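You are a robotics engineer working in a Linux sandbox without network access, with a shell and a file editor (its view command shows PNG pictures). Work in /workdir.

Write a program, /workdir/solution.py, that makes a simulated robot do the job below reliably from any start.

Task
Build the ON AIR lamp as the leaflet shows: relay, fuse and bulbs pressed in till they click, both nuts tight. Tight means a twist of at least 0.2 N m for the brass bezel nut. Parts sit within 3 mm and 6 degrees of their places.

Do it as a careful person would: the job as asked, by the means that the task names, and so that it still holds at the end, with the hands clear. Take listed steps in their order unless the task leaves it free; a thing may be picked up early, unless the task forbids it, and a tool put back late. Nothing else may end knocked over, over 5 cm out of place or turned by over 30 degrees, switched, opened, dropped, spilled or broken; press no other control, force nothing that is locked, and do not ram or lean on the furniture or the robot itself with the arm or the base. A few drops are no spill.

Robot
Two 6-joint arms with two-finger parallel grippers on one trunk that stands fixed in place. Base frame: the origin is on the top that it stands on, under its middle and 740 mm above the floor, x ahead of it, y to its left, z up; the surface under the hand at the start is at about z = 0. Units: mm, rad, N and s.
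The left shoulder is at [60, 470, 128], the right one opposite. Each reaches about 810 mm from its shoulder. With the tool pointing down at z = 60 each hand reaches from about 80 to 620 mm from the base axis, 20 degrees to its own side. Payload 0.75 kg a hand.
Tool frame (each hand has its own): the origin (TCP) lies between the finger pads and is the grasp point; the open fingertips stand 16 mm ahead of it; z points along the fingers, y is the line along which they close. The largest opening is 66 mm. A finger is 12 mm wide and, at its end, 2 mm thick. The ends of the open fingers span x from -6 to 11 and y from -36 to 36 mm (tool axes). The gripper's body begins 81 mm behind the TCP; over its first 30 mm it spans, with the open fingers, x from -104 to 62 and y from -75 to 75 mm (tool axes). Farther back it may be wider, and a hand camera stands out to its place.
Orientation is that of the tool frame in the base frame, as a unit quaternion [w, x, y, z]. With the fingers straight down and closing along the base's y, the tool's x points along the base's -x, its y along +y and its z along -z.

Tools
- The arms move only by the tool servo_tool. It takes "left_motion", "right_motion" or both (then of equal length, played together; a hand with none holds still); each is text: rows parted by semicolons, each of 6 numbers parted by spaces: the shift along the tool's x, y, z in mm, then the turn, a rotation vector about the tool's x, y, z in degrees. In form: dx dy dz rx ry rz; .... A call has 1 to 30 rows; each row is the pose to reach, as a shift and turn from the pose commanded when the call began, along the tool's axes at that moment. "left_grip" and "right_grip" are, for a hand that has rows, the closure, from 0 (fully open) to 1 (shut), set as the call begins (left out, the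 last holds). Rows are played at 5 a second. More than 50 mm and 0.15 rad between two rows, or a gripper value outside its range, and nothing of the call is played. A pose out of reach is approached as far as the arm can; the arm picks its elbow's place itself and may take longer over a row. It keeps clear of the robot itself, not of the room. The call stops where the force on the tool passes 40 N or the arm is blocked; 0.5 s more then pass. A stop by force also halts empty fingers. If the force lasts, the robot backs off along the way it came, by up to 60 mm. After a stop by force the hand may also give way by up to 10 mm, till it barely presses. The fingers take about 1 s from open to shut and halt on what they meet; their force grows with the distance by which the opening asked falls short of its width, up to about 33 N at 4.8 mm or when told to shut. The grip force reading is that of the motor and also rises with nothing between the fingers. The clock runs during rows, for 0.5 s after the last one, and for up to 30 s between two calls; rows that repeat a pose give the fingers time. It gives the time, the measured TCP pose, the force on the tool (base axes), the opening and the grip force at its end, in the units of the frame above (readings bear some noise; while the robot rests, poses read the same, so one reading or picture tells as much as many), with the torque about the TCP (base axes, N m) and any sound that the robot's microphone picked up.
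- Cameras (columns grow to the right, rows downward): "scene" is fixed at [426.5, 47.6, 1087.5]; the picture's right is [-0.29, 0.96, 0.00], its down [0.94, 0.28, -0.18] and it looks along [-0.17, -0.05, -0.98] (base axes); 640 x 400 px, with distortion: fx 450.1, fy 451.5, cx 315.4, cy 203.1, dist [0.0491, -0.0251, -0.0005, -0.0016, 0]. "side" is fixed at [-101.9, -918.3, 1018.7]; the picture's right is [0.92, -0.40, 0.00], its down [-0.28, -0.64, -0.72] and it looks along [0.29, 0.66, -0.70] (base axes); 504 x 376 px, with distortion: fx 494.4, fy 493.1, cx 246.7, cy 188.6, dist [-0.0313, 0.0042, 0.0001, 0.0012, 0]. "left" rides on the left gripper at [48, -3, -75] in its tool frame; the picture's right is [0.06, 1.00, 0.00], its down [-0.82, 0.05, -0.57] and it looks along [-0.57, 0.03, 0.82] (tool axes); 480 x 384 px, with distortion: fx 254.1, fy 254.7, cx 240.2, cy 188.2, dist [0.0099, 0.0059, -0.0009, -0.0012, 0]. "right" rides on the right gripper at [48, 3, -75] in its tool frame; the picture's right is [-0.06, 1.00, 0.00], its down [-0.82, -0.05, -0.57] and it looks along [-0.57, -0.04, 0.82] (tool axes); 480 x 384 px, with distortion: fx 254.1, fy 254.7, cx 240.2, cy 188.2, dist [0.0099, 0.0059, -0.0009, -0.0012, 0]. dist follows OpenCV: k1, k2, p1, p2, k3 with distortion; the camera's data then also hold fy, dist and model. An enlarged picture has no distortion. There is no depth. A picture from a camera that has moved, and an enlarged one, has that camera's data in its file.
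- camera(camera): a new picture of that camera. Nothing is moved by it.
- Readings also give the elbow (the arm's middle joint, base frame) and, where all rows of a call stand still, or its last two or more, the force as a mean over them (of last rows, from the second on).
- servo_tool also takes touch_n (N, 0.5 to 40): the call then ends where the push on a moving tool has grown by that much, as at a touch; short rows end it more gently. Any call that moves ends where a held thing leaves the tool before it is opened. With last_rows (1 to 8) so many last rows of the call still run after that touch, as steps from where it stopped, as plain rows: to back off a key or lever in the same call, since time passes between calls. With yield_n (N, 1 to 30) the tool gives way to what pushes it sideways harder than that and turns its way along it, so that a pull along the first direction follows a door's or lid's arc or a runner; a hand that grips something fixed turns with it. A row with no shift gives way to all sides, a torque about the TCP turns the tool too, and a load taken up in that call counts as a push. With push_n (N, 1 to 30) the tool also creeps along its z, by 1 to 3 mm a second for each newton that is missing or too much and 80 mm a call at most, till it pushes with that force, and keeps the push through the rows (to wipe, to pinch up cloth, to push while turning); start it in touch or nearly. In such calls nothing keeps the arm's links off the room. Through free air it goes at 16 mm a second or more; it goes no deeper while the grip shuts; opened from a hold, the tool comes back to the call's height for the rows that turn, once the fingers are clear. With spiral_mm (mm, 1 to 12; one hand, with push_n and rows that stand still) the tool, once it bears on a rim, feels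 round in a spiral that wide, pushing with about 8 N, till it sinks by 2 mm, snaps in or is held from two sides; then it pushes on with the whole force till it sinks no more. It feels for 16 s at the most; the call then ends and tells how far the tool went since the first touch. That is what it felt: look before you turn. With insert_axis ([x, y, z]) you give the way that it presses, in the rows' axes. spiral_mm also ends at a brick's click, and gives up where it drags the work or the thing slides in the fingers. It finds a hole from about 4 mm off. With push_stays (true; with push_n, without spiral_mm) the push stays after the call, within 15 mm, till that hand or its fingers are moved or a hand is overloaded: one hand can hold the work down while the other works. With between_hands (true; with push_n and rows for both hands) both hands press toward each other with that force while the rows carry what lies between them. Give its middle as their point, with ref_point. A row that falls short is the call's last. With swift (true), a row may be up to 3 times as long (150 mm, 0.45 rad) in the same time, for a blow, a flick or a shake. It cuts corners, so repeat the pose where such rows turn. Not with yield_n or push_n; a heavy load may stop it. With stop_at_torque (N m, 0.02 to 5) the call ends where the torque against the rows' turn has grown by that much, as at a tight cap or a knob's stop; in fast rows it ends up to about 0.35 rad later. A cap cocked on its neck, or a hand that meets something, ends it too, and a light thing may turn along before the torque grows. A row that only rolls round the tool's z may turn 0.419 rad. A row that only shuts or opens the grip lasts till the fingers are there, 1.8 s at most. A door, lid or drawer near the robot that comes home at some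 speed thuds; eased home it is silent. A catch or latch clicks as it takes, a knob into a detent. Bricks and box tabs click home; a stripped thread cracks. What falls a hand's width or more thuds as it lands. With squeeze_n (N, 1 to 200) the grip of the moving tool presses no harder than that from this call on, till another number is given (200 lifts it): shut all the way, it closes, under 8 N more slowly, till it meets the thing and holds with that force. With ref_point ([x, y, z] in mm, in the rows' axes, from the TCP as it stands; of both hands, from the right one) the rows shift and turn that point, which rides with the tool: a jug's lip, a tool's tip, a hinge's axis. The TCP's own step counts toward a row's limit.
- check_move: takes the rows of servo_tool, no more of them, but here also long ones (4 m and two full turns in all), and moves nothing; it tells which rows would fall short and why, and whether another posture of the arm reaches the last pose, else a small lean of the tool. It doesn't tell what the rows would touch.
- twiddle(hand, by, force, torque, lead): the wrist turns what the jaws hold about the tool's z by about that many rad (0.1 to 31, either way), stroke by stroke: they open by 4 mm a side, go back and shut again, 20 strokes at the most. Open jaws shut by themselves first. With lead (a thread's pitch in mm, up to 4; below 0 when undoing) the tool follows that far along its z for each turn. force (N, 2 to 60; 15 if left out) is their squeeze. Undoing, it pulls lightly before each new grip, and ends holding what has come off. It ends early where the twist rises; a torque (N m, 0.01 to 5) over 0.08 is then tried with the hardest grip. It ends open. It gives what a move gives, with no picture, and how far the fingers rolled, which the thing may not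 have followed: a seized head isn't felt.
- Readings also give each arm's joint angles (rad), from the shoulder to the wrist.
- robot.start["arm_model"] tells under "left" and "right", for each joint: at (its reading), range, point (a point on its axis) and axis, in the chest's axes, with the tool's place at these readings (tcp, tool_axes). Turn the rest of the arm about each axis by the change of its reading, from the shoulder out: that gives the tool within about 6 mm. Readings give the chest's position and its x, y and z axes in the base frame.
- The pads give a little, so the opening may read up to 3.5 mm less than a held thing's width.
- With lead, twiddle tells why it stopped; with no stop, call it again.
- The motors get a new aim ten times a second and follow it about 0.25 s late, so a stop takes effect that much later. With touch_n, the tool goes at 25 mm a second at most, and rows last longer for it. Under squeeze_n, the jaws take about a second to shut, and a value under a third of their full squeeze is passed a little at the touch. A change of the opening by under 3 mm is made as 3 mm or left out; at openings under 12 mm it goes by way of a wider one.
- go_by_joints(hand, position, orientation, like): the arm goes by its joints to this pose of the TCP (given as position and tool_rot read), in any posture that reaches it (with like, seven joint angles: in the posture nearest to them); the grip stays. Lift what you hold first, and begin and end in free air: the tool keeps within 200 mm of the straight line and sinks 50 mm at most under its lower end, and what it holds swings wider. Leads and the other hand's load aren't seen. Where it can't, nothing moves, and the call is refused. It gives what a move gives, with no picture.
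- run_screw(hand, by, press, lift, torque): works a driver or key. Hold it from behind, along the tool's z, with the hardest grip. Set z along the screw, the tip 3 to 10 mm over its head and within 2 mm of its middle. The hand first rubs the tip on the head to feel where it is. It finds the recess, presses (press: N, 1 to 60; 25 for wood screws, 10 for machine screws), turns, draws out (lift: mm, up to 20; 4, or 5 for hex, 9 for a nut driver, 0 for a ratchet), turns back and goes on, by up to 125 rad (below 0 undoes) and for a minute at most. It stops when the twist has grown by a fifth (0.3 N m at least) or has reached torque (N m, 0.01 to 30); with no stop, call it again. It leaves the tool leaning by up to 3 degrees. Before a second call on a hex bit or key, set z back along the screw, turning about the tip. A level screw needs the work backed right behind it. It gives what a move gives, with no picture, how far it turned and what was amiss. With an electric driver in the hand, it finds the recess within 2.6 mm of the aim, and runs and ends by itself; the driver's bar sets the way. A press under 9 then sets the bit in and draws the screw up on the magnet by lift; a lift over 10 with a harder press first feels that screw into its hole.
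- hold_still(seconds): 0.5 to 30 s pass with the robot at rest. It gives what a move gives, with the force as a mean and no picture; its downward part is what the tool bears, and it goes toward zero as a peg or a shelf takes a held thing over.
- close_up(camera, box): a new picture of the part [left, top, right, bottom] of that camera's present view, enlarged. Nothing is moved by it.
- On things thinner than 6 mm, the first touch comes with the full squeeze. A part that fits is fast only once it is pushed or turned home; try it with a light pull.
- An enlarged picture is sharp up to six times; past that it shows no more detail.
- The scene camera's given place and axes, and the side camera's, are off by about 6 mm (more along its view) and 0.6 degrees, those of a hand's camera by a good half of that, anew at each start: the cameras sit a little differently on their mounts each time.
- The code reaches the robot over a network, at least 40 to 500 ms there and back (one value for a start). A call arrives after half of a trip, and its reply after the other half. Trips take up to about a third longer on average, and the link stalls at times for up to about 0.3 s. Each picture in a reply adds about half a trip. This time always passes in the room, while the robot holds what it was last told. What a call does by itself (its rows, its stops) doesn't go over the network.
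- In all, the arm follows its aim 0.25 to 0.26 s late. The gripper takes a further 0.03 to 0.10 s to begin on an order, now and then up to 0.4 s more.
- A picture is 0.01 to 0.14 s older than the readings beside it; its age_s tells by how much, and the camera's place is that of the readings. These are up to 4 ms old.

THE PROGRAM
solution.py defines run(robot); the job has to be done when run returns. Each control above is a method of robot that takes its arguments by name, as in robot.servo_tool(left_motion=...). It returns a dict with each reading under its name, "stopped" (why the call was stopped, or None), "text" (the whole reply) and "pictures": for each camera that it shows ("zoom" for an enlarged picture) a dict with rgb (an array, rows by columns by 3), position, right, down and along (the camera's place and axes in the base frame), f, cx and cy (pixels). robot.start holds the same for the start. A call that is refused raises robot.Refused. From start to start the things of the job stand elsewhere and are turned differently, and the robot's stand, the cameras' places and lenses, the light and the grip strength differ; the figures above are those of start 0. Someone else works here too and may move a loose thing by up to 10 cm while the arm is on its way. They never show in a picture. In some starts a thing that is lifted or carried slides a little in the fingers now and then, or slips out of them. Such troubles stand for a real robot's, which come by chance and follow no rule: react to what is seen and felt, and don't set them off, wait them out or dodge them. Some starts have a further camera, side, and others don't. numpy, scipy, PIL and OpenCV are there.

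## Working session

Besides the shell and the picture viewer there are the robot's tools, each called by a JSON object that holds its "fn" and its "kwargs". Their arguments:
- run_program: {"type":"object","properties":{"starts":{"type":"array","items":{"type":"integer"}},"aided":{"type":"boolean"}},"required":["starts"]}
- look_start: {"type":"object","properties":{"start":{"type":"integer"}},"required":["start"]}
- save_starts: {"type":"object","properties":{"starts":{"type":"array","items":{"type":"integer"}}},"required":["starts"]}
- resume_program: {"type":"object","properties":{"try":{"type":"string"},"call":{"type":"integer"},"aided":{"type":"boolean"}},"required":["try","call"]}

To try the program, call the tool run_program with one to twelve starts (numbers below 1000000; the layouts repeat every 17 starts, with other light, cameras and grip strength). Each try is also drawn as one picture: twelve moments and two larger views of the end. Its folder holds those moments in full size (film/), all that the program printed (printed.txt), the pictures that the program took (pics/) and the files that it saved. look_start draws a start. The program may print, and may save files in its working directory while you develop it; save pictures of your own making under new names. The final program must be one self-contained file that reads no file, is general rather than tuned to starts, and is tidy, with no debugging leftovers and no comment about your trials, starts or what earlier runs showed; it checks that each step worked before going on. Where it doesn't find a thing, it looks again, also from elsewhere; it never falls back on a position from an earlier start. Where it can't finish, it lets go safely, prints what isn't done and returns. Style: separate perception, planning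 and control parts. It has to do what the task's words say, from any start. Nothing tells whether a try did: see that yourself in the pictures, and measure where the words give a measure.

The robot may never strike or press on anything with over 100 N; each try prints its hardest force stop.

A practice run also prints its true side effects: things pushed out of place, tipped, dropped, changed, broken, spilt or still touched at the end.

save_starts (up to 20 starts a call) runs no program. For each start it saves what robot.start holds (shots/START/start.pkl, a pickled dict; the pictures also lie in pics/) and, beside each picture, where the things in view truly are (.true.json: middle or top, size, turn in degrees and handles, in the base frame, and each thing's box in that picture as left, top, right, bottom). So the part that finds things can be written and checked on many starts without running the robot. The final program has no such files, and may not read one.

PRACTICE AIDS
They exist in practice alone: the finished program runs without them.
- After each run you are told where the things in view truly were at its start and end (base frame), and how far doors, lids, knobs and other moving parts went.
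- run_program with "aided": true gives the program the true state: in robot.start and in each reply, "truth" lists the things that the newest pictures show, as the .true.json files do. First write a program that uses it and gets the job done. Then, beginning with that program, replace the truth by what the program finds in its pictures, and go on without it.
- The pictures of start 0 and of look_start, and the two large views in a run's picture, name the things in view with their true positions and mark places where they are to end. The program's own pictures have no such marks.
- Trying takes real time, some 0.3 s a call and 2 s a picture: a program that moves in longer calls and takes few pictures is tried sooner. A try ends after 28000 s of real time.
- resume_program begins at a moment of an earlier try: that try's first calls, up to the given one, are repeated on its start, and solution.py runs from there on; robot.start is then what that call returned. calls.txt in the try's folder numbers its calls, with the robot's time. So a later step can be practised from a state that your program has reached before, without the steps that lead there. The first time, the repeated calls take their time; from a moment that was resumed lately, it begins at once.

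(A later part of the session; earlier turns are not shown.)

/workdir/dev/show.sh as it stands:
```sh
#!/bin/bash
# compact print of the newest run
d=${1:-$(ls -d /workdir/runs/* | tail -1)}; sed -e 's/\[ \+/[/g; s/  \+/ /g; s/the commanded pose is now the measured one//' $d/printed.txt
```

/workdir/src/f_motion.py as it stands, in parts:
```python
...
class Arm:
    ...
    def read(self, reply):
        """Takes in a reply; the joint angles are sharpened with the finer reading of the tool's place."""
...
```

View /tmp/m.png

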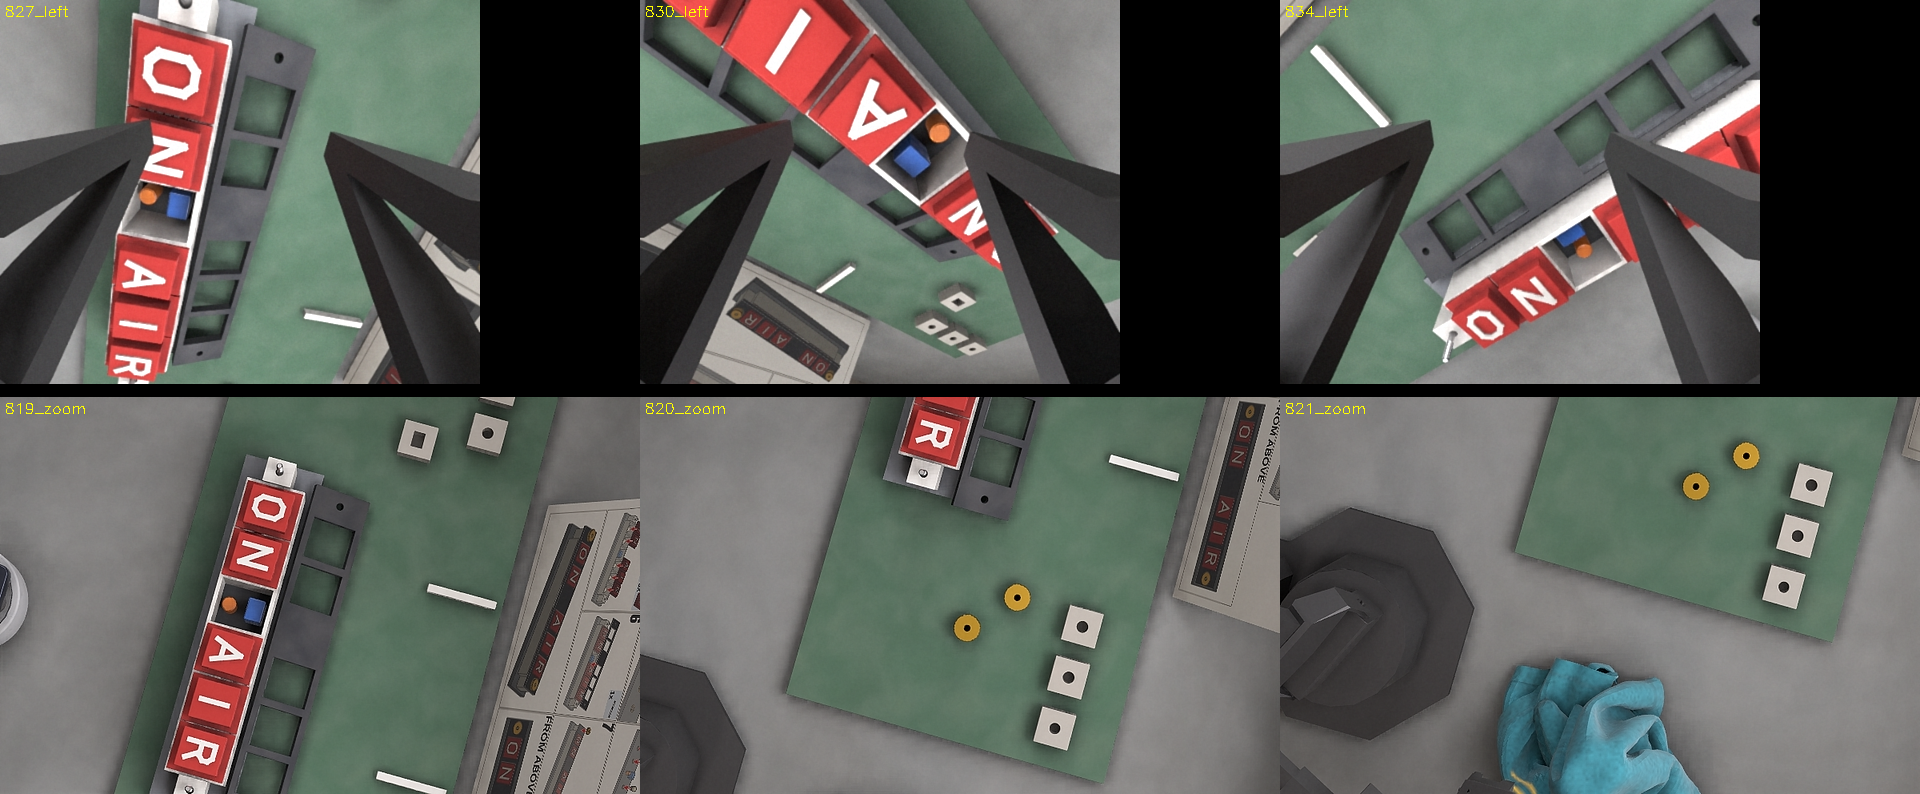

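```bash
cd /workdir; bash dev/show.sh runs/046_start2022 | grep -v "frame \|survey" | awk '/SEAT bulb \[0. 72.\] t=601/{p=1} p' | cut -c1-190 | head -130
```

```text
ck 298 SEAT bulb [0. 72.] t=601
 #28 examine bulb score 0.82 moved [-0.1 -0.3 1.5] [-4.8 -0.5 1.2] cal 0.3/0.03(0.98,184)
 plan bulb: left lean 45A w18.1 gap 7 G[-16.7 0. 27.7] cost 0.2+1.0+0.5 
 #29 hover bulb score 0.81 moved [0. -0.1 -0.3] [-0.2 -0.1 -0.1] cal 0.2/0.12(0.96,142)
 grasp off [-0.26 0.25 -0.34] closed 16.2 18.1
 #30 in hand bulb score 0.51 moved [0.6 0. -0.1] [-0.1 -3. -0.1] cal 0.3/0.07(0.96,159)
 #31 in hand bulb score 0.53 moved [3.2 -0.2 0.3] [0. 18.7 -0. ] cal 0.3/0.06(1.00,162)
 seat [-0.09 0.02] 0.98 321
 lined up 1.77 12 sunk -3.7 [2.15 -0.8 ] [-1.5 3.8 9.3]
 aimed anew [2.15 -0.8 ]
 lined up 0.88 12 sunk -4.03 [-0.05 -1.05] [-1. 5.8 8.4]
 aimed anew [-1.34 -0.57]
 lined up 0.92 12 sunk -4.2 [0.6 -0.62] [-3.3 10.4 9.2]
 push 7 [1.6 -0.05 11.82] [2.5 -7.9 11.1]
 push 12 [1.84 0.23 11.68] [-1.3 7.9 13.5]
 [709 servo_tool] the left tool went since the first touch: [3.9, -0.2, -1.6] 
 resume True [0.01 -0.09 -0.25]
 #32 in hand bulb score 0.62 moved [1.3 0. -2. ] [0. 0.9 0. ] 
 inserted [5.62 1.21 12.24] 1.65 [1.9 -5.2 0.5] False
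 #33 in hand bulb score 0.90 moved [0. 0. -0.] [0. 0. 0.] 
 #34 in hand bulb score 0.85 moved [-0.1 0. 0. ] [0. 0. 0.] cal 0.6/0.11(1.00,133)
 seat [-0.23 0.05] 0.99 134
 lined up 1.97 12 sunk -4.51 [-0.78 -2.93] [-4.3 8.5 8.2]
 aimed anew [-0.78 -2.93]
 lined up 1.74 12 sunk -4.23 [-0.76 -2.43] [-2. 4.6 8.7]
 push 7 [-0.29 -0.97 12.33] [4.2 -6.7 12.6]
 push 12 [-0.58 -1. 12.15] [4.3 -6. 16.6]
 [772 servo_tool] the left tool went since the first touch: [-3.3, -1.4, -4.9] 
 resume True [-0.74 0.09 -0.07]
 #35 in hand bulb score 0.49 moved [-1.2 0.2 1.7] [-0. -38.3 0.1] 
 inserted [10.63 7.5 11.97] 41.88 [2.2 -2.5 -0.6] False
 #36 in hand bulb score 0.81 moved [0. -0. -0.] [0. -0. 0.] 
Setback: the bulb cannot be put down as it is held.
SEAT bulb [0. 72.] t=799
 #37 examine bulb score 0.80 moved [-0.2 -0.3 1. ] [-3.8 -0.4 0.4] cal 0.4/0.01(0.98,146)
 plan bulb: left lean 45A w18.1 gap 7 G[-15. 0. 27.5] cost 0.2+1.0+0.5 
 #38 hover bulb score 0.83 moved [0. 0.1 0.2] [0.1 0. 0.1] cal 0.2/0.04(0.97,149)
 grasp off [0.38 -0.12 0.21] closed 16.2 18.1
 #39 in hand bulb score 0.55 moved [1.1 -0. 0.1] [-0. -3.3 -0. ] cal 0.3/0.05(0.94,157)
 #40 in hand bulb score 0.59 moved [3.2 -0.2 -0.8] [0. 18.9 -0. ] cal 0.3/0.09(1.00,169)
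 seat [0.07 0.02] 0.99 330
 lined up 1.89 12 sunk -4.04 [2.05 -0.37] [-3.7 10.4 7.6]
 aimed anew [2.05 -0.37]
 lined up 2.27 12 sunk -3.93 [2.89 -0.05] [-1.6 9.3 8.2]
 aimed anew [1.66 0.18]
 lined up 0.8 12 sunk -4.26 [0.49 -0.8 ] [-1.8 9.2 6.6]
 aimed anew [-1.73 -0.68]
 lined up 1.23 12 sunk -4.41 [1.04 -1.51] [-2.1 9.6 8.7]
 push 7 [0.11 -1.02 12.41] [1.5 -7.6 10.9]
 push 12 [0.13 -1.05 12.23] [1.8 -8.1 12.8]
 [923 servo_tool] the left tool went since the first touch: [-0.7, 2.5, -2.1] 
 resume True [-0.15 0.22 -0.12]
 #41 in hand bulb score 0.60 moved [1.1 0.3 -0.7] [-0.2 16.1 -0.2] 
 inserted [6.31 5.07 12.13] 15.95 [0. -4.4 -0.1] False
 #42 in hand bulb score 0.91 moved [0. 0. -0.] [-0. 0.1 -0. ] 
 #43 in hand bulb score 0.84 moved [-0.3 -0. -0.2] [0. 0.1 0. ] cal 0.6/0.19(0.97,152)
 seat [-0.03 -0.28] 0.98 124
 lined up 0.18 3 sunk -2.13 [0.58 -0.99] [-1.1 2.6 8. ]
 aimed anew [0.58 -0.99]
 lined up 0.31 2 sunk -2.12 [0.68 -0.97] [0.2 1.7 7.2]
 push 7 [-0.16 -0.12 10.09] [-1.7 3.2 6.2]
 push 12 [-0.74 0.33 9.31] [2.1 -5.2 11.3]
 [964 servo_tool] the left tool went since the first touch: [-4.7, -2.5, -11.7] | stopped in row 3 (left hand): it sank and bears again, or is held from two sides;  
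 resume True [-0.35 0.13 0.1 ]
 #44 in hand bulb score 0.44 moved [3.9 -0.2 -6.8] [-0.1 1.7 -0. ] 
 inserted [-8.76 -3.97 5.26] 2.02 [1.2 -1.9 -0.7] False
 #45 in hand bulb score 0.69 moved [-0. -0. 0.] [-0. -0. -0.] 
Setback: the bulb cannot be put down as it is held.
SEAT bulb [0. -72.] t=990
 #46 examine bulb score 0.81 moved [0.4 -0.3 0.2] [1.4 0.2 -9.4] cal 0.5/0.09(0.98,173)
 plan bulb: right lean 180A w38.7 gap 7 G[2. 19.4 9. ] cost 0.0+2.5+0.0 stopover [48. -270. 19.]
 #47 hover bulb score 0.82 moved [-0. -0.1 -0. ] [-0.3 -0.1 -0. ] cal 0.2/0.14(0.98,162)
 grasp off [0.52 -0.28 -0.12] closed 37.8 38.7
 #48 in hand bulb score 0.74 moved [-0.3 -0.8 -2.1] [-0.2 0. 0.1] cal 0.7/0.13(0.98,84)
 #49 in hand bulb score 0.87 moved [0.5 0.1 0.5] [0.1 -0. -0.1] cal 0.2/0.07(0.80,79)
 #50 examine bulb score 0.88 moved [0.5 1.1 -1.9] [-0. -1.3 -0.2] cal 0.3/0.09(0.98,162)
 plan bulb: right lean 55B w18.1 gap 7 G[23.7 0. 25.7] cost 0.0+1.0+0.6 
 #51 hover bulb score 0.79 moved [-0. -0.1 -0. ] [0. 0.2 -0.2] cal 0.5/0.12(0.99,218)
 grasp off [-0.51 -0.45 0.16] closed 16.2 18.1
 #52 in hand bulb score 0.82 moved [0.2 -0. 0. ] [-0. 0.4 0. ] cal 0.2/0.02(0.98,114)
 #53 in hand bulb score 0.67 moved [0. 0.2 -0. ] [-0.1 0.2 0.1] cal 0.3/0.12(0.96,219)
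 seat [0.2 -0.15] 0.98 322
 lined up 1.43 12 sunk -0.95 [2.44 -1.16] [-1.5 -5.4 8. ]
 aimed anew [2.44 -1.16]
 lined up 1.69 12 sunk 1.51 [1.9 -0.83] [-1.1 -2. 2. ]
 push 7 [-0.09 -0.36 4. ] [1.4 3.5 3.4]
 push 12 [-0.28 -0.36 1.18] [1.3 1.6 9.9]
 [1117 servo_tool] heard: snap 
 push 18 [0.07 0.08 0.21] [0.4 -2.3 19.8]
 inserted [0.07 0.08 0.21] 0.9 [0.4 -2.3 19.8] True
 seat [-0.14 -0.11] 1.0 319
 #54 inspect bulb score 0.90 moved [0.1 0. 0.5] [-0.2 -0.2 0. ] cal 0.4/0.06(0.99,375)
 height 0.57 
ck 633 SEAT bulb [0. 120.] t=1127
 #55 examine bulb score 0.85 moved [0.1 -0.2 -0.1] [-1.2 0.7 2.6] cal 0.1/0.13(0.97,75)
 plan bulb: left lean 45A w18.1 gap 4 G[-15. 0. 29.] cost 0.5+1.1+0.4 
 #56 hover bulb score 0.63 moved [-0.2 0.1 -0.2] [0.1 -0.1 0. ] cal 0.3/0.05(0.89,127)
 grasp off [-0. 0.26 0.23] closed 16.2 18.1
 #57 in hand bulb score 0.92 moved [-0.4 0.1 -0.2] [-0. 0.4 -0. ] cal 0.3/0.06(0.90,139)
 #58 in hand bulb score 0.88 moved [0.1 -0.1 -0. ] [0. -0.3 0. ] cal 0.2/0.09(0.98,113)
 seat [-0.07 -0.03] 0.97 216
 lined up 0.27 3 sunk 0.14 [-0.09 0.25] [-0.7 0. 3.8]
 push 7 [-0.32 0.12 4.55] [-0.8 3.7 2.3]
 push 12 [-0.13 -0.34 1.14] [0.8 -6.6 13.7]
 push 18 [0.14 -0.36 1. ] [-0.5 3.2 21.5]
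 [1194 servo_tool] heard: snap 
 push 24 [0.06 -0.15 -0.26] [-1.4 3. 26.7]
 inserted [0.06 -0.15 -0.26] 0.24 [-1.4 3. 26.7] True
 seat [0.09 -0.08] 0.91 315
 #59 inspect bulb score 0.88 moved [0. -0. 0.3] [-0. -0.5 0. ] cal 0.2/0.11(0.93,163)
 height 0.34 
ck 672 SEAT bulb [0. -120.] t=1207
 #60 examine bulb score 0.86 moved [-1.4 2.2 1. ] [11.2 6.4 -2.3] cal 0.2/0.19(0.98,114)
 plan bulb: right lean 65B w18.1 gap 7 G[23.8 0. 19.1] cost 1.7+1.0+1.0 
 #61 hover bulb score 0.77 moved [-0.1 0.1 0.1] [0.1 0.1 -0.1] cal 0.2/0.16(0.91,190)
 grasp off [0.36 -0.32 0.18] closed 16.2 18.1
 #62 in hand bulb score 0.61 moved [-0.2 -0. 0. ] [-0. -0.1 0. ] cal 0.3/0.14(0.92,200)
 #63 in hand bulb score 0.71 moved [-0.1 0.1 0.1] [-0. -0.1 0. ] cal 0.6/0.12(0.96,244)
 seat [-0.03 -0.21] 0.98 302
 lined up 0.36 2 sunk -0.83 [0.38 0.33] [-2.8 -4.8 12.5]
 push 7 [0.57 0.53 8.76] [-1.7 0.2 9.9]
 push 12 [0.68 0.67 8.76] [-0.3 -0.2 17.2]
 [1286 servo_tool] the right tool went since the first touch: [-2.1, -0.7, -2.6] 
 resume True [-0.4 -0.04 -0.09]
 #64 in hand bulb score 0.62 moved [-2. 0.3 -0.6] [-0.1 -2.3 0.3] 
 inserted [-0.84 0.77 8.08] 1.42 [0.3 3.3 -2.8] False
 #65 in hand bulb score 0.88 moved [-0. -0. -0.] [0. -0.1 -0. ] 
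 #66 in hand bulb score 0.83 moved [0. 0.1 -0. ] [-0. 0. 0.1] cal 0.2/0.08(0.94,250)
 seat [-0.02 -0.12] 0.97 314
 lined up 0.25 2 sunk -0.46 [0.49 1.37] [-1.5 -3.1 12.2]
```

```bash
cd /workdir; P=runs/046_start2022; python dev/mont.py /tmp/m.png 4 1 $P/fit030a.jpg $P/fit031a.jpg $P/fit032a.jpg $P/fit035a.jpg $P/fit039a.jpg $P/fit040a.jpg $P/fit041a.jpg $P/fit044a.jpg; bash dev/show.sh runs/046_start2022 | grep -v "frame \|survey" | awk '/SEAT bulb \[0. 72.\] t=1364/{p=1} p' | grep -E "SEAT|plan|#|Setb|inserted" | cut -c1-150 | head -42; cat src/b_vision.py
```

```text
ck 752 SEAT bulb [0. 72.] t=1364
 #72 examine bulb score 0.81 moved [-0.2 -0.4 1.3] [-5. -0.6 0.7] cal 0.3/0.06(1.00,137)
 plan bulb: left lean 45A w18.1 gap 7 G[-16.7 0. 27.7] cost 0.2+1.0+0.5 
 #73 hover bulb score 0.83 moved [0.1 0.1 0.3] [-0. 0. 0.3] cal 0.3/0.02(0.94,155)
 #74 in hand bulb score 0.59 moved [-0. -0.1 -0.1] [0. -0.3 0. ] cal 0.3/0.06(0.92,161)
 #75 in hand bulb score 0.61 moved [2.8 -0.2 -1.4] [-0. 16.2 0. ] cal 0.5/0.07(0.99,146)
 #76 in hand bulb score 0.63 moved [1.6 -0. -2.3] [-0. 1.2 -0. ] 
 inserted [0.26 -0.62 12.56] 0.96 [-0.8 5.7 -1.6] False
 #77 in hand bulb score 0.86 moved [0. 0. -0.] [0. 0. 0.] 
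 #78 in hand bulb score 0.76 moved [0.1 -0. 0. ] [0. 0. 0.] cal 0.5/0.08(0.99,104)
 #79 in hand bulb score 0.47 moved [-1.8 0.3 1.8] [-0.3 -43.9 -0.3] 
 inserted [7.73 15.08 12.1 ] 50.25 [0.7 -2. -1.3] False
 #80 in hand bulb score 0.79 moved [-0. 0. 0.] [-0. -0. -0.] 
Setback: the bulb cannot be put down as it is held.
SEAT bulb [0. 72.] t=1550
 #81 examine bulb score 0.82 moved [-0.2 -0.4 1.3] [-4.3 -0.5 0.5] cal 0.3/0.06(0.99,147)
 plan bulb: left lean 45A w18.1 gap 7 G[-16.7 0. 27.7] cost 0.2+1.0+0.5 
 #82 hover bulb score 0.85 moved [0. -0. 0.] [-0.2 0. 0.2] cal 0.1/0.05(0.96,153)
 #83 in hand bulb score 0.77 moved [0.1 0.1 0. ] [-0. -0. -0.] cal 0.1/0.02(0.94,157)
 #84 in hand bulb score 0.58 moved [1.9 -0.3 -1.3] [-0. 16.8 0. ] cal 0.3/0.07(0.99,146)
 #85 in hand bulb score 0.60 moved [0.4 0.7 -0.3] [-0.4 14.1 -0.2] 
 inserted [6.88 3.1 10.07] 14.14 [0.7 -5.2 -0.4] False
 #86 in hand bulb score 0.88 moved [0. 0. -0.] [-0. -0.1 -0. ] 
 #87 in hand bulb score 0.80 moved [0. -0. 0.] [-0. -0.2 -0. ] cal 0.4/0.12(0.99,147)
 inserted [-8.95 -1.22 -8.3 ] 0.82 [1.7 -8.8 19.4] False
 #88 in hand bulb score 0.43 moved [4.8 -0.4 -6.8] [-0. 1. -0.] 
Setback: the bulb cannot be put down as it is held.
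SEAT bulb [0. 72.] t=1684
 #89 examine bulb score 0.82 moved [-0.1 -0.3 1.1] [-3.8 -0.6 0.5] cal 0.4/0.04(0.98,151)
 plan bulb: left lean 45A w18.1 gap 7 G[-15. 0. 27.5] cost 0.2+1.0+0.5 
 #90 hover bulb score 0.84 moved [0. 0. 0.1] [0. 0. 0.1] cal 0.3/0.05(1.00,133)
 #91 in hand bulb score 0.87 moved [0.2 0. 0.1] [0. 0.2 0. ] cal 0.3/0.07(1.00,127)
 #92 in hand bulb score 0.87 moved [0.1 -0.1 0. ] [0. -0.1 0. ] cal 0.4/0.07(1.00,153)
 inserted [-0.11 0.07 0.49] 0.26 [0. -2.1 22.1] True
 #93 inspect bulb score 0.83 moved [0. -0. 0.4] [0.1 -0.3 0. ] cal 0.5/0.09(0.96,237)
ck 968 SEAT grid [0. 0.] t=1756
 #94 examine grid score 0.99 moved [0.2 0. -0.8] [-0.2 -0.4 -0. ] cal 0.5/0.12(0.80,218)
 plan grid: right lean 12B w58 gap 7 G[8.2 0. 29.3] cost 0.0+0.3+0.0 
 #95 hover grid score 0.99 moved [-0.1 -0. 0. ] [-0. 0.1 -0. ] cal 0.2/0.11(0.89,262)
 #96 in hand grid score 0.99 moved [-0.2 -0.1 0.2] [-0.1 -0.1 -0. ] cal 0.3/0.08(0.96,169)
 #97 in hand grid score 0.99 moved [0. -0. -0.] [-0. 0. -0.] cal 0.3/0.09(0.95,38)
 inserted [-0.36 -0.13 0.15] 0.27 [0.7 1.3 8.4] False


# ======================================================================================
# Perception, part 1: cameras and the fitting of shapes to the edges in their pictures.
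# ======================================================================================

EDGE_FAINT, EDGE_STRONG = 0.12, 0.5


class View:
    """One picture with its lens and the camera's pose."""

    def __init__(self, picture, T=None):
        raw = picture["rgb"]
        self.rgb = np.where(raw > 250, raw, np.minimum(raw * picture.get("gains", 1.0), 255)).astype(np.uint8)
        self.focal = np.array([picture["f"], picture.get("fy", picture["f"])], float)
        self.centre = np.array([picture["cx"], picture["cy"]], float)
        self.dist = np.array(picture.get("dist", np.zeros(5)), float)
        axes = np.stack([picture["right"], picture["down"], picture["along"]], 1)
        self.given = pose(picture["position"], Rotation.from_matrix(axes).as_matrix())
        self.T = self.given if T is None else T
        self.size = np.array(self.rgb.shape[1::-1])
        self.tone = cv2.GaussianBlur(np.sqrt(raw.astype(np.float32) + 4), (0, 0), 0.7)
        self.level, self.screens, self._maps = float(np.median(self.rgb[..., 1])), [], {}

    def pixels(self, local):
        """Pixels of points given in the camera's own frame."""
        x, y = (local[:, :2] / np.maximum(local[:, 2:], 1.0)).T
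        k1, k2, p1, p2, k3 = self.dist
        r2 = x * x + y * y
        near = np.minimum(r2, 2.5)
        gain = 1 + near * (k1 + near * (k2 + near * k3))
        return self.centre + self.focal * np.stack([x * gain + 2 * p1 * x * y + p2 * (r2 + 2 * x * x),
                                                    y * gain + p1 * (r2 + 2 * y * y) + 2 * p2 * x * y], 1)

    def project(self, points):
        return self.pixels(apply(inverse(self.T), np.atleast_2d(points)))

    def contains(self, pixels, margin=0.0):
        return ((pixels >= margin) & (pixels <= self.size - 1 - margin)).all(-1)

    def rays(self, pixels):
        K = np.array([[self.focal[0], 0, self.centre[0]], [0, self.focal[1], self.centre[1]], [0, 0, 1]])
        flat = cv2.undistortPoints(np.asarray(pixels, float).reshape(-1, 1, 2), K, self.dist).reshape(-1, 2)
        return unit(np.c_[flat, np.ones(len(flat))] @ self.T[:3, :3].T)

    def on_level(self, pixels, z):
        """The points at height z that these pixels show."""
        rays = self.rays(pixels)
        return self.T[:3, 3] + rays * ((z - self.T[2, 3]) / rays[:, 2])[:, None]

    def sample(self, pixels, image=None):
        image = self.tone if image is None else image
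        pixels = np.asarray(pixels, np.float32)
        grid = pixels.reshape(-1, pixels.shape[-2], 2)
        values = cv2.remap(image, grid[..., 0], grid[..., 1], cv2.INTER_LINEAR, borderMode=cv2.BORDER_REPLICATE)
        return values.reshape(pixels.shape[:-1] + image.shape[2:])

    def edge_maps(self, blur):
        """Edge strength for each of eight edge directions."""
        blur = round(2 * blur) / 2
        if blur not in self._maps:
            gx, gy = (cv2.Sobel(self.tone, cv2.CV_32F, *d, ksize=3) / 8 for d in ((1, 0), (0, 1)))
            xx, xy, yy = (gx * gx).sum(2), (gx * gy).sum(2), (gy * gy).sum(2)
            total = np.sqrt(xx + yy) + 1e-6
            strength = np.clip((total - EDGE_FAINT) / EDGE_STRONG, 0, 1)
            shares = [(c * c * xx + 2 * c * s * xy + s * s * yy) / total ** 2
                      for c, s, _ in ring(1, 0, sides=16)[:8]]
            self._maps[blur] = np.array([cv2.GaussianBlur((strength * (share ** 4 - 0.15)).astype(np.float32),
                                                          (0, 0), max(blur, 0.5)) for share in shares])
        return self._maps[blur]


def white_balance(picture):
    """Gains for a camera's three colours, taken from the mat: the greenest thing on the table before the robot."""
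    view = View(picture)
    pixels = view.project(np.array([(x, y, MAT_TOP) for x in range(150, 551, 8) for y in range(-450, 451, 8)]))
    pixels = pixels[view.contains(pixels)]
    if len(pixels) < 100:
        return np.ones(3)
    logs = np.log(view.sample(pixels[None], cv2.blur(view.rgb, (5, 5)))[0] + 3.0)
    tints = (logs - logs[:, 1:2])[logs[:, 1] >= np.quantile(logs[:, 1], 0.3)]
    return MAT_COLOUR / np.exp(np.median(tints[tints.sum(1) <= np.quantile(tints.sum(1), 0.25)], 0))


class Trace:
    """Points along the edges of a shape that one view should show."""

    def __init__(self, view, shape, relative, screens=(), spacing=4.0):
        """relative is the shape's pose in the camera's frame; screens are (shape, pose) pairs in that frame."""
        edges, eye = shape.edges, inverse(relative)[:3, 3]
        sight = unit(eye - (edges[:, :3] + edges[:, 3:6]) / 2)
        front_1, front_2 = (sight * edges[:, 6:9]).sum(1), (sight * edges[:, 9:12]).sum(1)
        outline = front_1 * front_2 < 0
        index = np.flatnonzero(np.choose(edges[:, 12].astype(int), [np.maximum(front_1, front_2) > 0.05, outline,
                                                                    np.minimum(front_1, front_2) > 0.15]))
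        a, b = (apply(relative, edges[index, k:k + 3]) for k in (0, 3))
        length = np.linalg.norm(view.pixels(a) - view.pixels(b), axis=1) / spacing
        count = np.minimum(length + (index * 0.618) % 1, 150).astype(int)
        self.index = np.repeat(index, count)
        self.share = np.concatenate([(np.arange(n) + 0.5) / n for n in count] + [np.zeros(0)])[:, None]
        self.view, self.points = view, self.points_on(shape)
        local = apply(relative, self.points)
        keep = (local[:, 2] > 20) & view.contains(view.pixels(local), 3)
        keep[keep] = ~shape.hides(eye, self.points[keep])
        for screen, T in screens:
            to_screen = inverse(T)
            keep[keep] = ~screen.hides(to_screen[:3, 3], apply(to_screen, local[keep]))
        self.index, self.share, self.points = self.index[keep], self.share[keep], self.points[keep]
        self.pixels = view.pixels(local[keep])
        ahead = self.points + 0.2 * unit(edges[self.index, 3:6] - edges[self.index, :3])
        self.along = unit(view.pixels(apply(relative, ahead)) - self.pixels)
        self.normal = self.along[:, ::-1] * [1, -1]

    def __len__(self):
        return len(self.points)

    def points_on(self, shape):
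        edges = shape.edges[self.index]
        return edges[:, :3] + self.share * (edges[:, 3:6] - edges[:, :3])

    def measure(self, reach):
        """For each point, the offset in pixels to the likeliest picture edge, and that edge's weight."""
        step = 0.5 if reach < 8 else 1.0
        offsets = np.arange(-reach - 2 * step, reach + 2.5 * step, step)
        line = self.pixels[:, None] + offsets[None, :, None] * self.normal[:, None]
        profile = sum(self.view.sample(line + s * self.along[:, None]) for s in (-1.5, 0, 1.5)) / 3
        slope = np.linalg.norm(profile[:, 2:] - profile[:, :-2], axis=2) / (2 * step)
        before, middle, after = slope[:, :-2], slope[:, 1:-1], slope[:, 2:]
        offsets = offsets[2:-2]
        peak = (middle >= before) & (middle > after)
        merit = peak * middle / (middle + EDGE_STRONG) * np.exp(-0.5 * (offsets / (0.7 * reach)) ** 2)
        rows, best = np.arange(len(self)), merit.argmax(1)
        before, middle, after = before[rows, best], middle[rows, best], after[rows, best]
        fine = 0.5 * (before - after) / np.minimum(before - 2 * middle + after, -1e-6)
        weight = peak[rows, best] * np.clip((middle - EDGE_FAINT) / EDGE_STRONG, 0, 1)
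        return offsets[best] + step * np.clip(fine, -0.5, 0.5), weight


def best_slide(traces, maps, reach, stride):
    """The slide in pixels that lays the traces best on the picture's edges, and its score."""
    pixels = np.round(np.vstack([t.pixels for t in traces])).astype(int)
    normal = np.vstack([t.normal for t in traces])
    bins = np.round(np.arctan2(normal[:, 1], normal[:, 0]) / (np.pi / 8)).astype(int) % 8
    reach = int(np.ceil(reach / stride)) * stride
    if not len(pixels):
        return np.zeros(2), 0.0
    low, high = pixels.min(0) - reach, pixels.max(0) + reach + 1
    size, inner = np.array(maps.shape[:0:-1]), np.maximum(low, 0)
    padded = np.pad(maps[:, inner[1]:high[1], inner[0]:high[0]],
                    [(0, 0)] + [(inner[k] - low[k], max(high[k] - size[k], 0)) for k in (1, 0)])
    score = np.zeros((2 * reach // stride + 1,) * 2, np.float32)
    for (u, v), k in zip(pixels - pixels.min(0), bins):
        score += padded[k, v:v + 2 * reach + 1:stride, u:u + 2 * reach + 1:stride]
    row, column = np.unravel_index(score.argmax(), score.shape)
    return np.array([column, row]) * stride - reach, float(score.max()) / len(pixels)


class Fit:
    """The result of fit_edges: the unknowns, their covariance and how well the edges agree."""

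    def __init__(self, x, covariance, support, count):
        self.x, self.covariance, self.support, self.count = x, covariance, support, count


def fit_edges(layout, spread, reaches, start=None, spacing=4.0):
    """Finds the unknowns x that lay shapes on picture edges.

    layout(x) lists (view, shape, its pose in that camera, screens); x is expected at 0 +- spread.
    reaches are the search widths in pixels, from the first round to the last.
    """
    spread = np.asarray(spread, float)
    x = np.zeros(len(spread)) if start is None else np.array(start, float)
    prior = np.diag(spread ** -2.0)
    normal_matrix, support, count = prior, 0.0, 0
    for reach in reaches:
        entries = layout(x)
        traces = [Trace(*entry, spacing=spacing) for entry in entries]
        used = [k for k, trace in enumerate(traces) if len(trace)]
        count = sum(len(trace) for trace in traces)
        if count < 12:
            return Fit(x, np.diag(spread ** 2), 0.0, count)
        offset, weight = (np.concatenate(part) for part in zip(*(traces[k].measure(reach) for k in used)))
        columns = []
        for nudge in np.eye(len(x)) * 0.01:
            nudged = layout(x + nudge)
            columns.append(np.concatenate([
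                ((traces[k].view.pixels(apply(nudged[k][2], traces[k].points_on(nudged[k][1])))
                  - traces[k].pixels) * traces[k].normal).sum(1) for k in used]) / 0.01)
        J, step = np.stack(columns, 1), np.zeros(len(x))
        for scale in (0.6, 0.4, 0.25, 0.25):
            width = max(scale * reach, 0.6)
            trust = weight / (1 + ((offset - J @ step) / width) ** 2) ** 2 / (3 * width) ** 2
            normal_matrix = J.T @ (J * trust[:, None]) + prior
            step = np.linalg.solve(normal_matrix, J.T @ (trust * offset) - prior @ x)
        x = x + step
        support = float(np.mean((weight > 0.15) & (np.abs(offset - J @ step) < max(0.55 * reach, 1.2))))
    return Fit(x, np.linalg.inv(normal_matrix), support, count)
```

View /tmp/m.png

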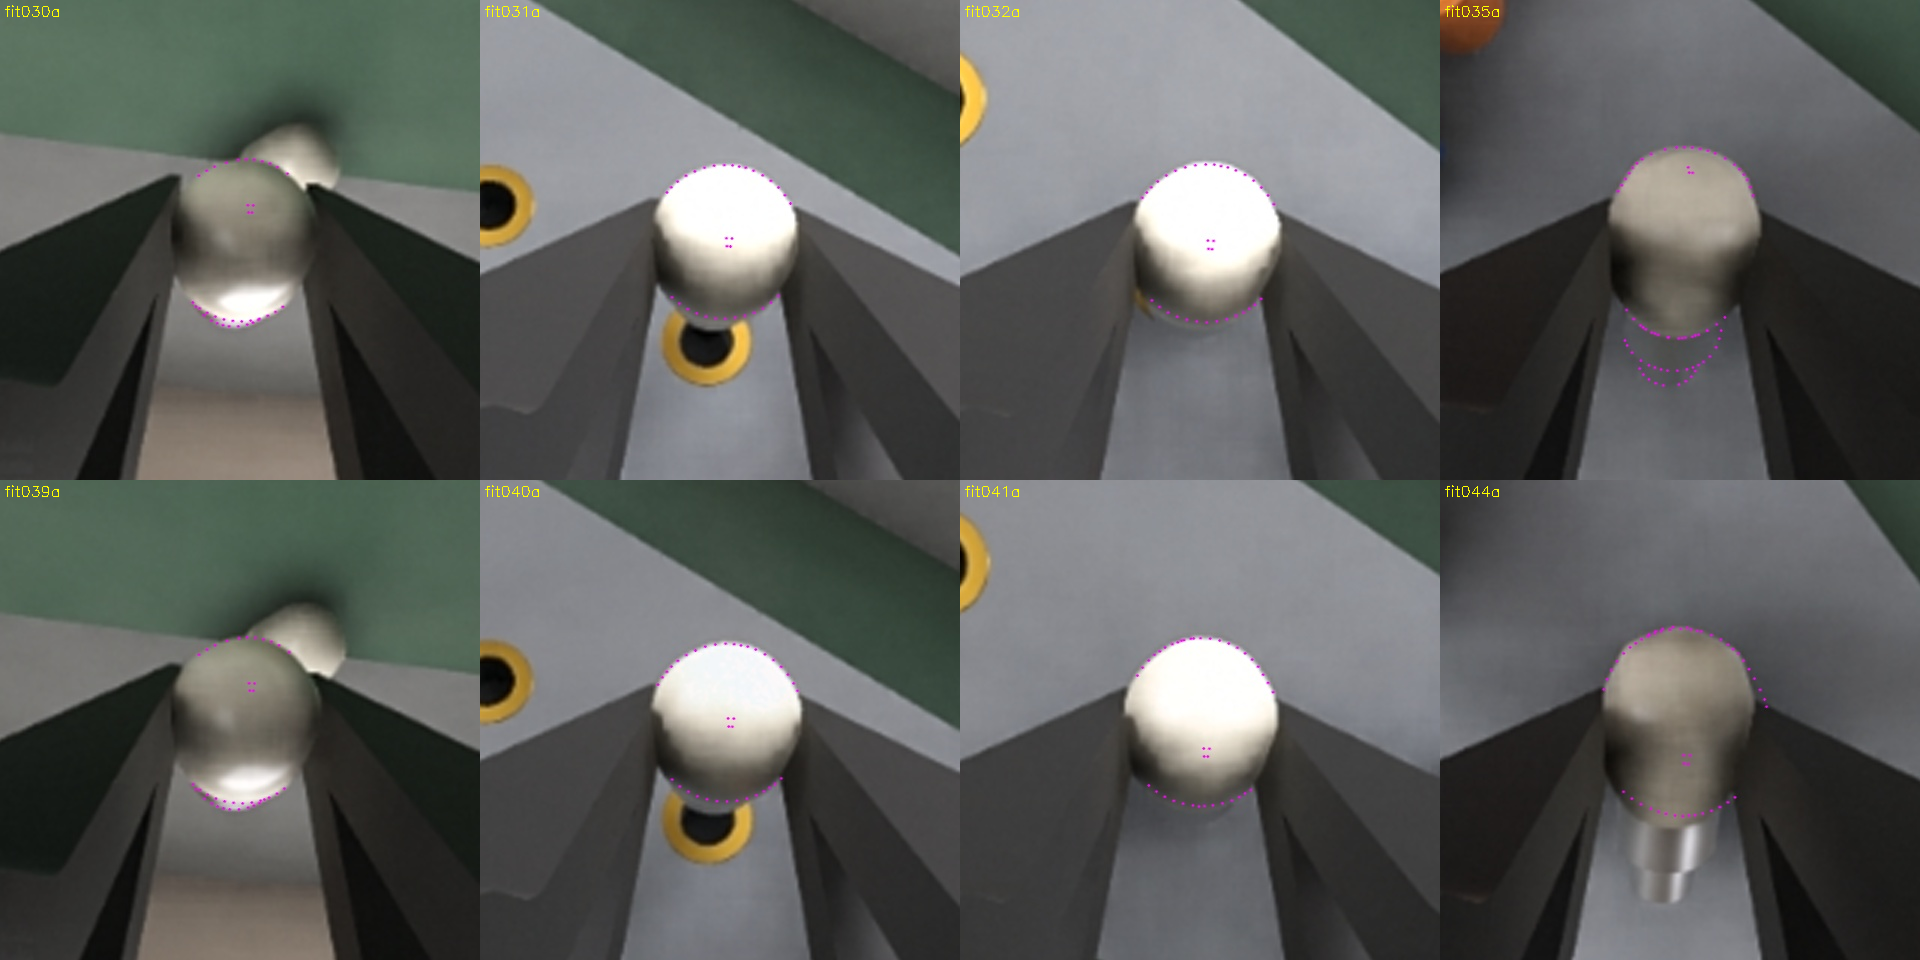

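```bash
cd /workdir; bash dev/show.sh runs/046_start2019 | grep -B22 -A32 "not in its seat" | cut -c1-200; echo; echo =======; bash dev/show.sh runs/046_start2006 | grep -B16 -A14 "limit at 41" | cut -c1-200; echo ======;  bash dev/show.sh runs/046_start2012 | grep -B12 -A8 "limit at 40" | cut -c1-200
```

```text
 lined up 0.36 5 sunk -3.27 [0.87 -0.96] [-3. 5. 12.8]
 push 7 [1.08 -1.06 11.27] [2.3 -5.2 10.8]
 push 12 [1.14 -1.09 11.13] [0.9 -2.2 13.1]
 [699 servo_tool] the left tool went since the first touch: [0.8, -1.6, -2.6] 
 resume True [0.38 -0.49 0.17]
 #34 in hand bulb score 0.53 moved [0.9 0.4 -1.3] [-0.2 12.6 -0.1] 
 inserted [5.07 2.44 11.1 ] 13.31 [0.6 1. -1. ] False
 #35 in hand bulb score 0.82 moved [0. 0. -0.] [-0. 0. -0.] 
 #36 in hand bulb score 0.82 moved [0.1 -0.1 0.1] [0. -0.2 0. ] cal 0.6/0.03(0.89,111)
 seat [0.04 -0.15] 0.97 212
 lined up 0.42 4 sunk 0.87 [0.27 -0.08] [-0.1 -0.7 3.4]
 push 7 [0.17 -0.04 6.35] [1.4 -1.6 11.2]
 push 12 [0.31 -0.01 5.99] [0.5 0.9 12.8]
 push 12 [-0.23 0.71 4.71] [0.7 -1.1 10.8]
 push 18 [-1.9 3.67 -1.42] [-2.1 3. 9.2]
 push 24 [-2.96 5.29 -9.1 ] [-1.1 1.2 18.9]
 inserted [-2.96 5.29 -9.1 ] 1.33 [-1.1 1.2 18.9] True
 #37 in hand bulb score 0.48 moved [1.5 -0. 1.1] [-0.1 -1.6 -0. ] 
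 seat [-0.06 -0.09] 0.94 408
 #38 inspect bulb score 0.30 moved [-0. 0. -0.7] [0. 0.1 0. ] cal 0.4/0.14(0.95,256)
 seat [0.25 -0.02] 0.96 312
 #39 inspect bulb score 0.33 moved [0. -0. 2.4] [-0.1 0.1 0. ] cal 0.4/0.08(0.94,400)
Setback: the bulb is not in its seat.
ck 367 frame base 0.81 [-0.12 0.19 1.65 -0.07 -0.66 0.02]
 frame grid 1.0 [0.07 -0.11 0.16 0.03 0. 0.01]
 frame bezel 0.99 [0.41 -0.26 -0.77 -0.15 -0.05 -0.06]
 survey: gr[110,,,0] be[204,,-1] R[-115,,189] A[,,4,243] O[,,-7,-258] I[,85,396] N[,-31,-411] nu[,128,-234] nu[,,36,-393] bu[,,83,-442] bu[,-2,123]
SEAT bulb [0. 120.] t=755
 #40 examine bulb score 0.85 moved [0.1 -0.2 -0.2] [1.9 1.1 -0.2] cal 0.4/0.06(0.97,149)
 plan bulb: left lean 90A w18.1 gap 7 G[-24.5 0. 12. ] cost 0.0+1.1+0.1 stopover [48. 300. 19.]
 #41 hover bulb score 0.78 moved [0. 0.1 -0. ] [0.1 0.1 -0.1] cal 0.2/0.12(0.98,158)
 grasp off [0.38 -0.13 -0.12] closed 16.2 18.1
 #42 in hand bulb score 0.81 moved [0.4 0.2 0.1] [-0. -0.1 -0.1] cal 0.3/0.15(1.00,109)
 #43 in hand bulb score 0.83 moved [0.1 -0. 0.1] [-0. -0.1 -0. ] cal 0.3/0.06(0.97,67)
 #44 examine bulb score 0.82 moved [0.3 0.3 0.5] [0. -0.8 0.7] cal 0.2/0.03(0.93,154)
 plan bulb: left lean 55B w18.1 gap 7 G[23.7 0. 25.7] cost 0.1+1.0+0.6 
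 #45 hover bulb score 0.74 moved [-0. 0. 0.] [-0. 0.1 0. ] cal 0.1/0.04(0.97,268)
 grasp off [0.58 0.07 0.04] closed 16.2 18.1
 #46 in hand bulb score 0.81 moved [-0.4 0.1 -0.1] [0. 0.4 -0.1] cal 0.1/0.05(0.95,100)
 #47 in hand bulb score 0.73 moved [-0.1 0. -0.1] [0. 0. -0.] cal 0.3/0.09(0.97,256)
 seat [0.18 0.11] 0.97 271
 lined up 0.33 2 sunk 2.99 [0.16 -0.1 ] [0.8 4.2 3.5]
 push 12 [-0.01 -0.33 1.16] [0.8 -0.2 12.9]
 [871 servo_tool] heard: snap 
 push 18 [0.09 -0.33 0.11] [-1.4 1.3 23.9]
 inserted [0.09 -0.33 0.11] 0.55 [-1.4 1.3 23.9] True
 seat [0.01 0. ] 0.97 314
 #48 inspect bulb score 0.70 moved [0. -0. 0.4] [0.2 0.4 0. ] cal 0.3/0.08(0.96,401)
 height 0.45 
ck 438 SEAT bulb [0. -120.] t=883
 #49 examine bulb score 0.87 moved [-0.3 0. 0.5] [-0.1 3.2 -1.9] cal 0.3/0.14(1.00,107)
 plan bulb: right lean 65B w18.1 gap 7 G[26. 0. 24.7] cost 2.2+1.1+1.0 
Setback: there is no free way for the arm.
ck 451 frame base 0.82 [-0.08 0.16 1.49 -0.12 -0.69 0.01]
 frame grid 1.0 [-0. -0. 0. 0.01 -0. 0. ]

=======
 inserted [-0.08 0.15 -0.09] 0.26 [1.2 5.8 20.7] True
 seat [-0.01 0.14] 1.0 361
 #9 inspect relay score 0.94 moved [0.1 0. 0.2] [0. 0.4 -0.5] cal 0.2/0.22(0.99,235)
 height 0.21 
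ck 146 SEAT fuse [-14. 24.] t=292
 #10 examine fuse score 0.80 moved [-0.2 0.3 0.5] [-0.6 0.5 1.6] cal 0.6/0.11(0.96,264)
 plan fuse: right lean 65B w14.1 gap 2.5 G[17.4 0. 22.2] cost 1.4+1.4+1.4 
 #11 hover fuse score 0.71 moved [0. 0.1 -0. ] [-0.1 0. 0. ] cal 0.3/0.15(0.98,121)
 grasp off [0.18 -0.25 -0.64] closed 12.4 14.1
 #12 in hand fuse score 0.95 moved [0.2 0. -0.1] [-0. 0.1 0. ] cal 0.2/0.08(0.97,135)
 #13 in hand fuse score 0.82 moved [0. -0.1 -0. ] [-0. -0.1 0. ] cal 0.5/0.17(0.97,355)
 seat [-0.01 0.23] 0.96 449
 lined up 0.37 11 sunk 1.36 [0.7 0.43] [0.6 -4.2 6.3]
 push 7 [-0.22 -0.13 5.19] [1.2 -0.2 7.8]
 push 12 [-1.11 -0.41 1.49] [3. -1.5 14.3]
 push 18 [-1.01 -0.24 -1.47] [-0.4 -2.7 23.5]
 [365 servo_tool] stopped in row 5 (right hand): the force on the tool passed its limit at 41 N (the readings are from after the stop);  
 resume True [0.07 0. 0.08]
 push 24 [-0.88 -0.21 -1.32] [-1.5 -2.6 1.4]
 [367 servo_tool] stopped in row 5 (right hand): the force on the tool passed its limit at 52 N (the readings are from after the stop);  
 resume True [-0.05 0.04 0.02]
 push 30 [-0.74 -0.29 -1.37] [-0.8 -2.2 0.8]
 inserted [-0.74 -0.29 -1.37] 0.96 [-0.8 -2.2 0.8] True
 #14 in hand fuse score 0.33 moved [-3.9 -0.2 0.5] [0.1 2.3 -0.1] 
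 seat [0.05 0.21] 0.99 280
 #15 inspect fuse score 0.69 moved [0. -0.1 2. ] [0.2 -0.1 0. ] cal 0.6/0.09(1.00,255)
 height 2.02 silent
 pressed 12 [0.97 0.76 0.32] [0.1 0.4 10.3]
 pressed 18 [1.45 0.42 0.13] [-1.8 -2.9 16.5]
 [397 servo_tool] heard: snap 
 pressed 24 [1.38 0.42 -0.96] [1.4 2.2 21.4]
======
 height 1.22 
ck 685 SEAT bezel [0. 0.] t=1456
 #80 examine bezel score 0.95 moved [-0.3 -0. 2.3] [0.6 -1.1 0. ] cal 0.4/0.07(0.96,198)
 plan bezel: left lean 25B w58 gap 7 G[0.3 0. 20.8] cost 0.2+1.0+0.0 
 #81 hover bezel score 0.91 moved [0. -0. -0.] [-0. 0. 0.] cal 0.2/0.09(0.96,138)
 grasp off [0. 0.37 0.46] closed 57.8 58
 #82 in hand bezel score 0.89 moved [-0.2 -0. -0.2] [0.2 -0. -0.1] cal 0.0/0.03(0.94,16)
 #83 in hand bezel score 0.93 moved [0.4 0. -0.3] [0.2 -0. -0.1] cal 0.1/0.03(0.96,24)
 seat [0. 0.] 0.0 0
 lined up 1.04 12 sunk 6.33 [0.41 1. ] [-1.9 3.9 -0.1]
 inserted [0.44 -1.02 -0.22] 0.25 [-0.6 1.2 9.2] False
 #84 in hand bezel score 0.88 moved [-0.6 -0. 0.3] [-0.1 0.2 -0. ] 
 [1514 servo_tool] stopped in row 2 (left hand): the force on the tool passed its limit at 40 N (the readings are from after the stop);  
 resume True [0.07 0.03 -0.01]
 seat [0.38 -0.01] 0.97 140
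 #85 inspect bezel score 0.99 moved [0.1 0.2 -0.6] [-0. -0.1 0.1] cal 0.5/0.07(0.91,192)
 height -0.39 
ck 731 SEAT nut [0. 158.] t=1522
 #86 examine nut score 0.84 moved [1. -1.4 -3.2] [-0.4 -0.3 0.2] cal 0.3/0.10(0.97,184)
 plan nut: right lean 50A w25.2 gap 7 G[-4.5 0. 19. ] cost 0.1+1.4+0.5 
 #87 hover nut score 0.83 moved [-0.1 -0. 0.1] [0.1 -0.5 -0.1] cal 0.3/0.24(0.92,198)
```

```bash
cd /workdir; cat > dev/holdstat.py <<'E'
import glob,re,sys,collections
S=collections.defaultdict(lambda:[0,0,0,0,[]])
for d in sorted(sum([glob.glob(f'/workdir/runs/{p}_*') for p in sys.argv[1:]],[])):
    txt=open(d+'/printed.txt').read()
    for m in re.split(r'(?=   plan )',txt)[1:]:
        head=m.split('\n')[0]
        if 'stopover' in head: continue
        k=re.match(r'   plan (\w+).*?: (\w+) lean (\w+) w([\d.]+)',head); 
        if k[1] not in('bulb','fuse','relay'): continue
        m=re.split(r'SEAT',m)[0]
        if 'lined up' not in m: continue
        s=S[(k[1],k[3],k[4])]; s[0]+=1
        s[1]+='since the first touch' in m
        s[2]+='pressed' in m
        bad=m.count('inserted')>1 or 'Setback' in m
        s[3]+=bad
        if bad: s[4].append(d[14:].replace('_start',':'))
for k in sorted(S): print(k,'n %d feel %d press %d bad %d'%tuple(S[k][:4]),' '.join(S[k][4]))
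E
python dev/holdstat.py 032 033 034 040 046; cat /tmp/virt1.txt | cut -c1-250
```

```text
('bulb', '0B', '18.1') n 4 feel 0 press 0 bad 0 
('bulb', '35A', '18.1') n 2 feel 1 press 0 bad 1 034:65
('bulb', '35B', '18.1') n 1 feel 0 press 0 bad 0 
('bulb', '45A', '18.1') n 72 feel 9 press 1 bad 8 032:12 032:15 033:39 046:2019 046:2022 046:2022 046:2022 046:2022
('bulb', '45B', '18.1') n 21 feel 2 press 1 bad 0 
('bulb', '55A', '18.1') n 4 feel 1 press 0 bad 1 034:57
('bulb', '55B', '18.1') n 83 feel 12 press 0 bad 3 033:34 033:46 034:60
('bulb', '65B', '18.1') n 56 feel 5 press 0 bad 3 032:15 034:57 046:2022
('fuse', '0B', '14.1') n 1 feel 0 press 0 bad 0 
('fuse', '45A', '14.1') n 6 feel 1 press 0 bad 0 
('fuse', '55B', '14.1') n 18 feel 0 press 0 bad 1 040:1058
('fuse', '65B', '14.1') n 24 feel 1 press 1 bad 1 034:70
('relay', '35A', '21.6') n 2 feel 0 press 0 bad 0 
('relay', '45A', '21.6') n 23 feel 3 press 0 bad 2 034:55 034:60
('relay', '45B', '21.6') n 21 feel 0 press 0 bad 0 
('relay', '55B', '21.6') n 4 feel 0 press 0 bad 0 
2 046_start2008/ 32s 2 stopovers 
3 046_start2007/ 31s 1 stopovers 
```

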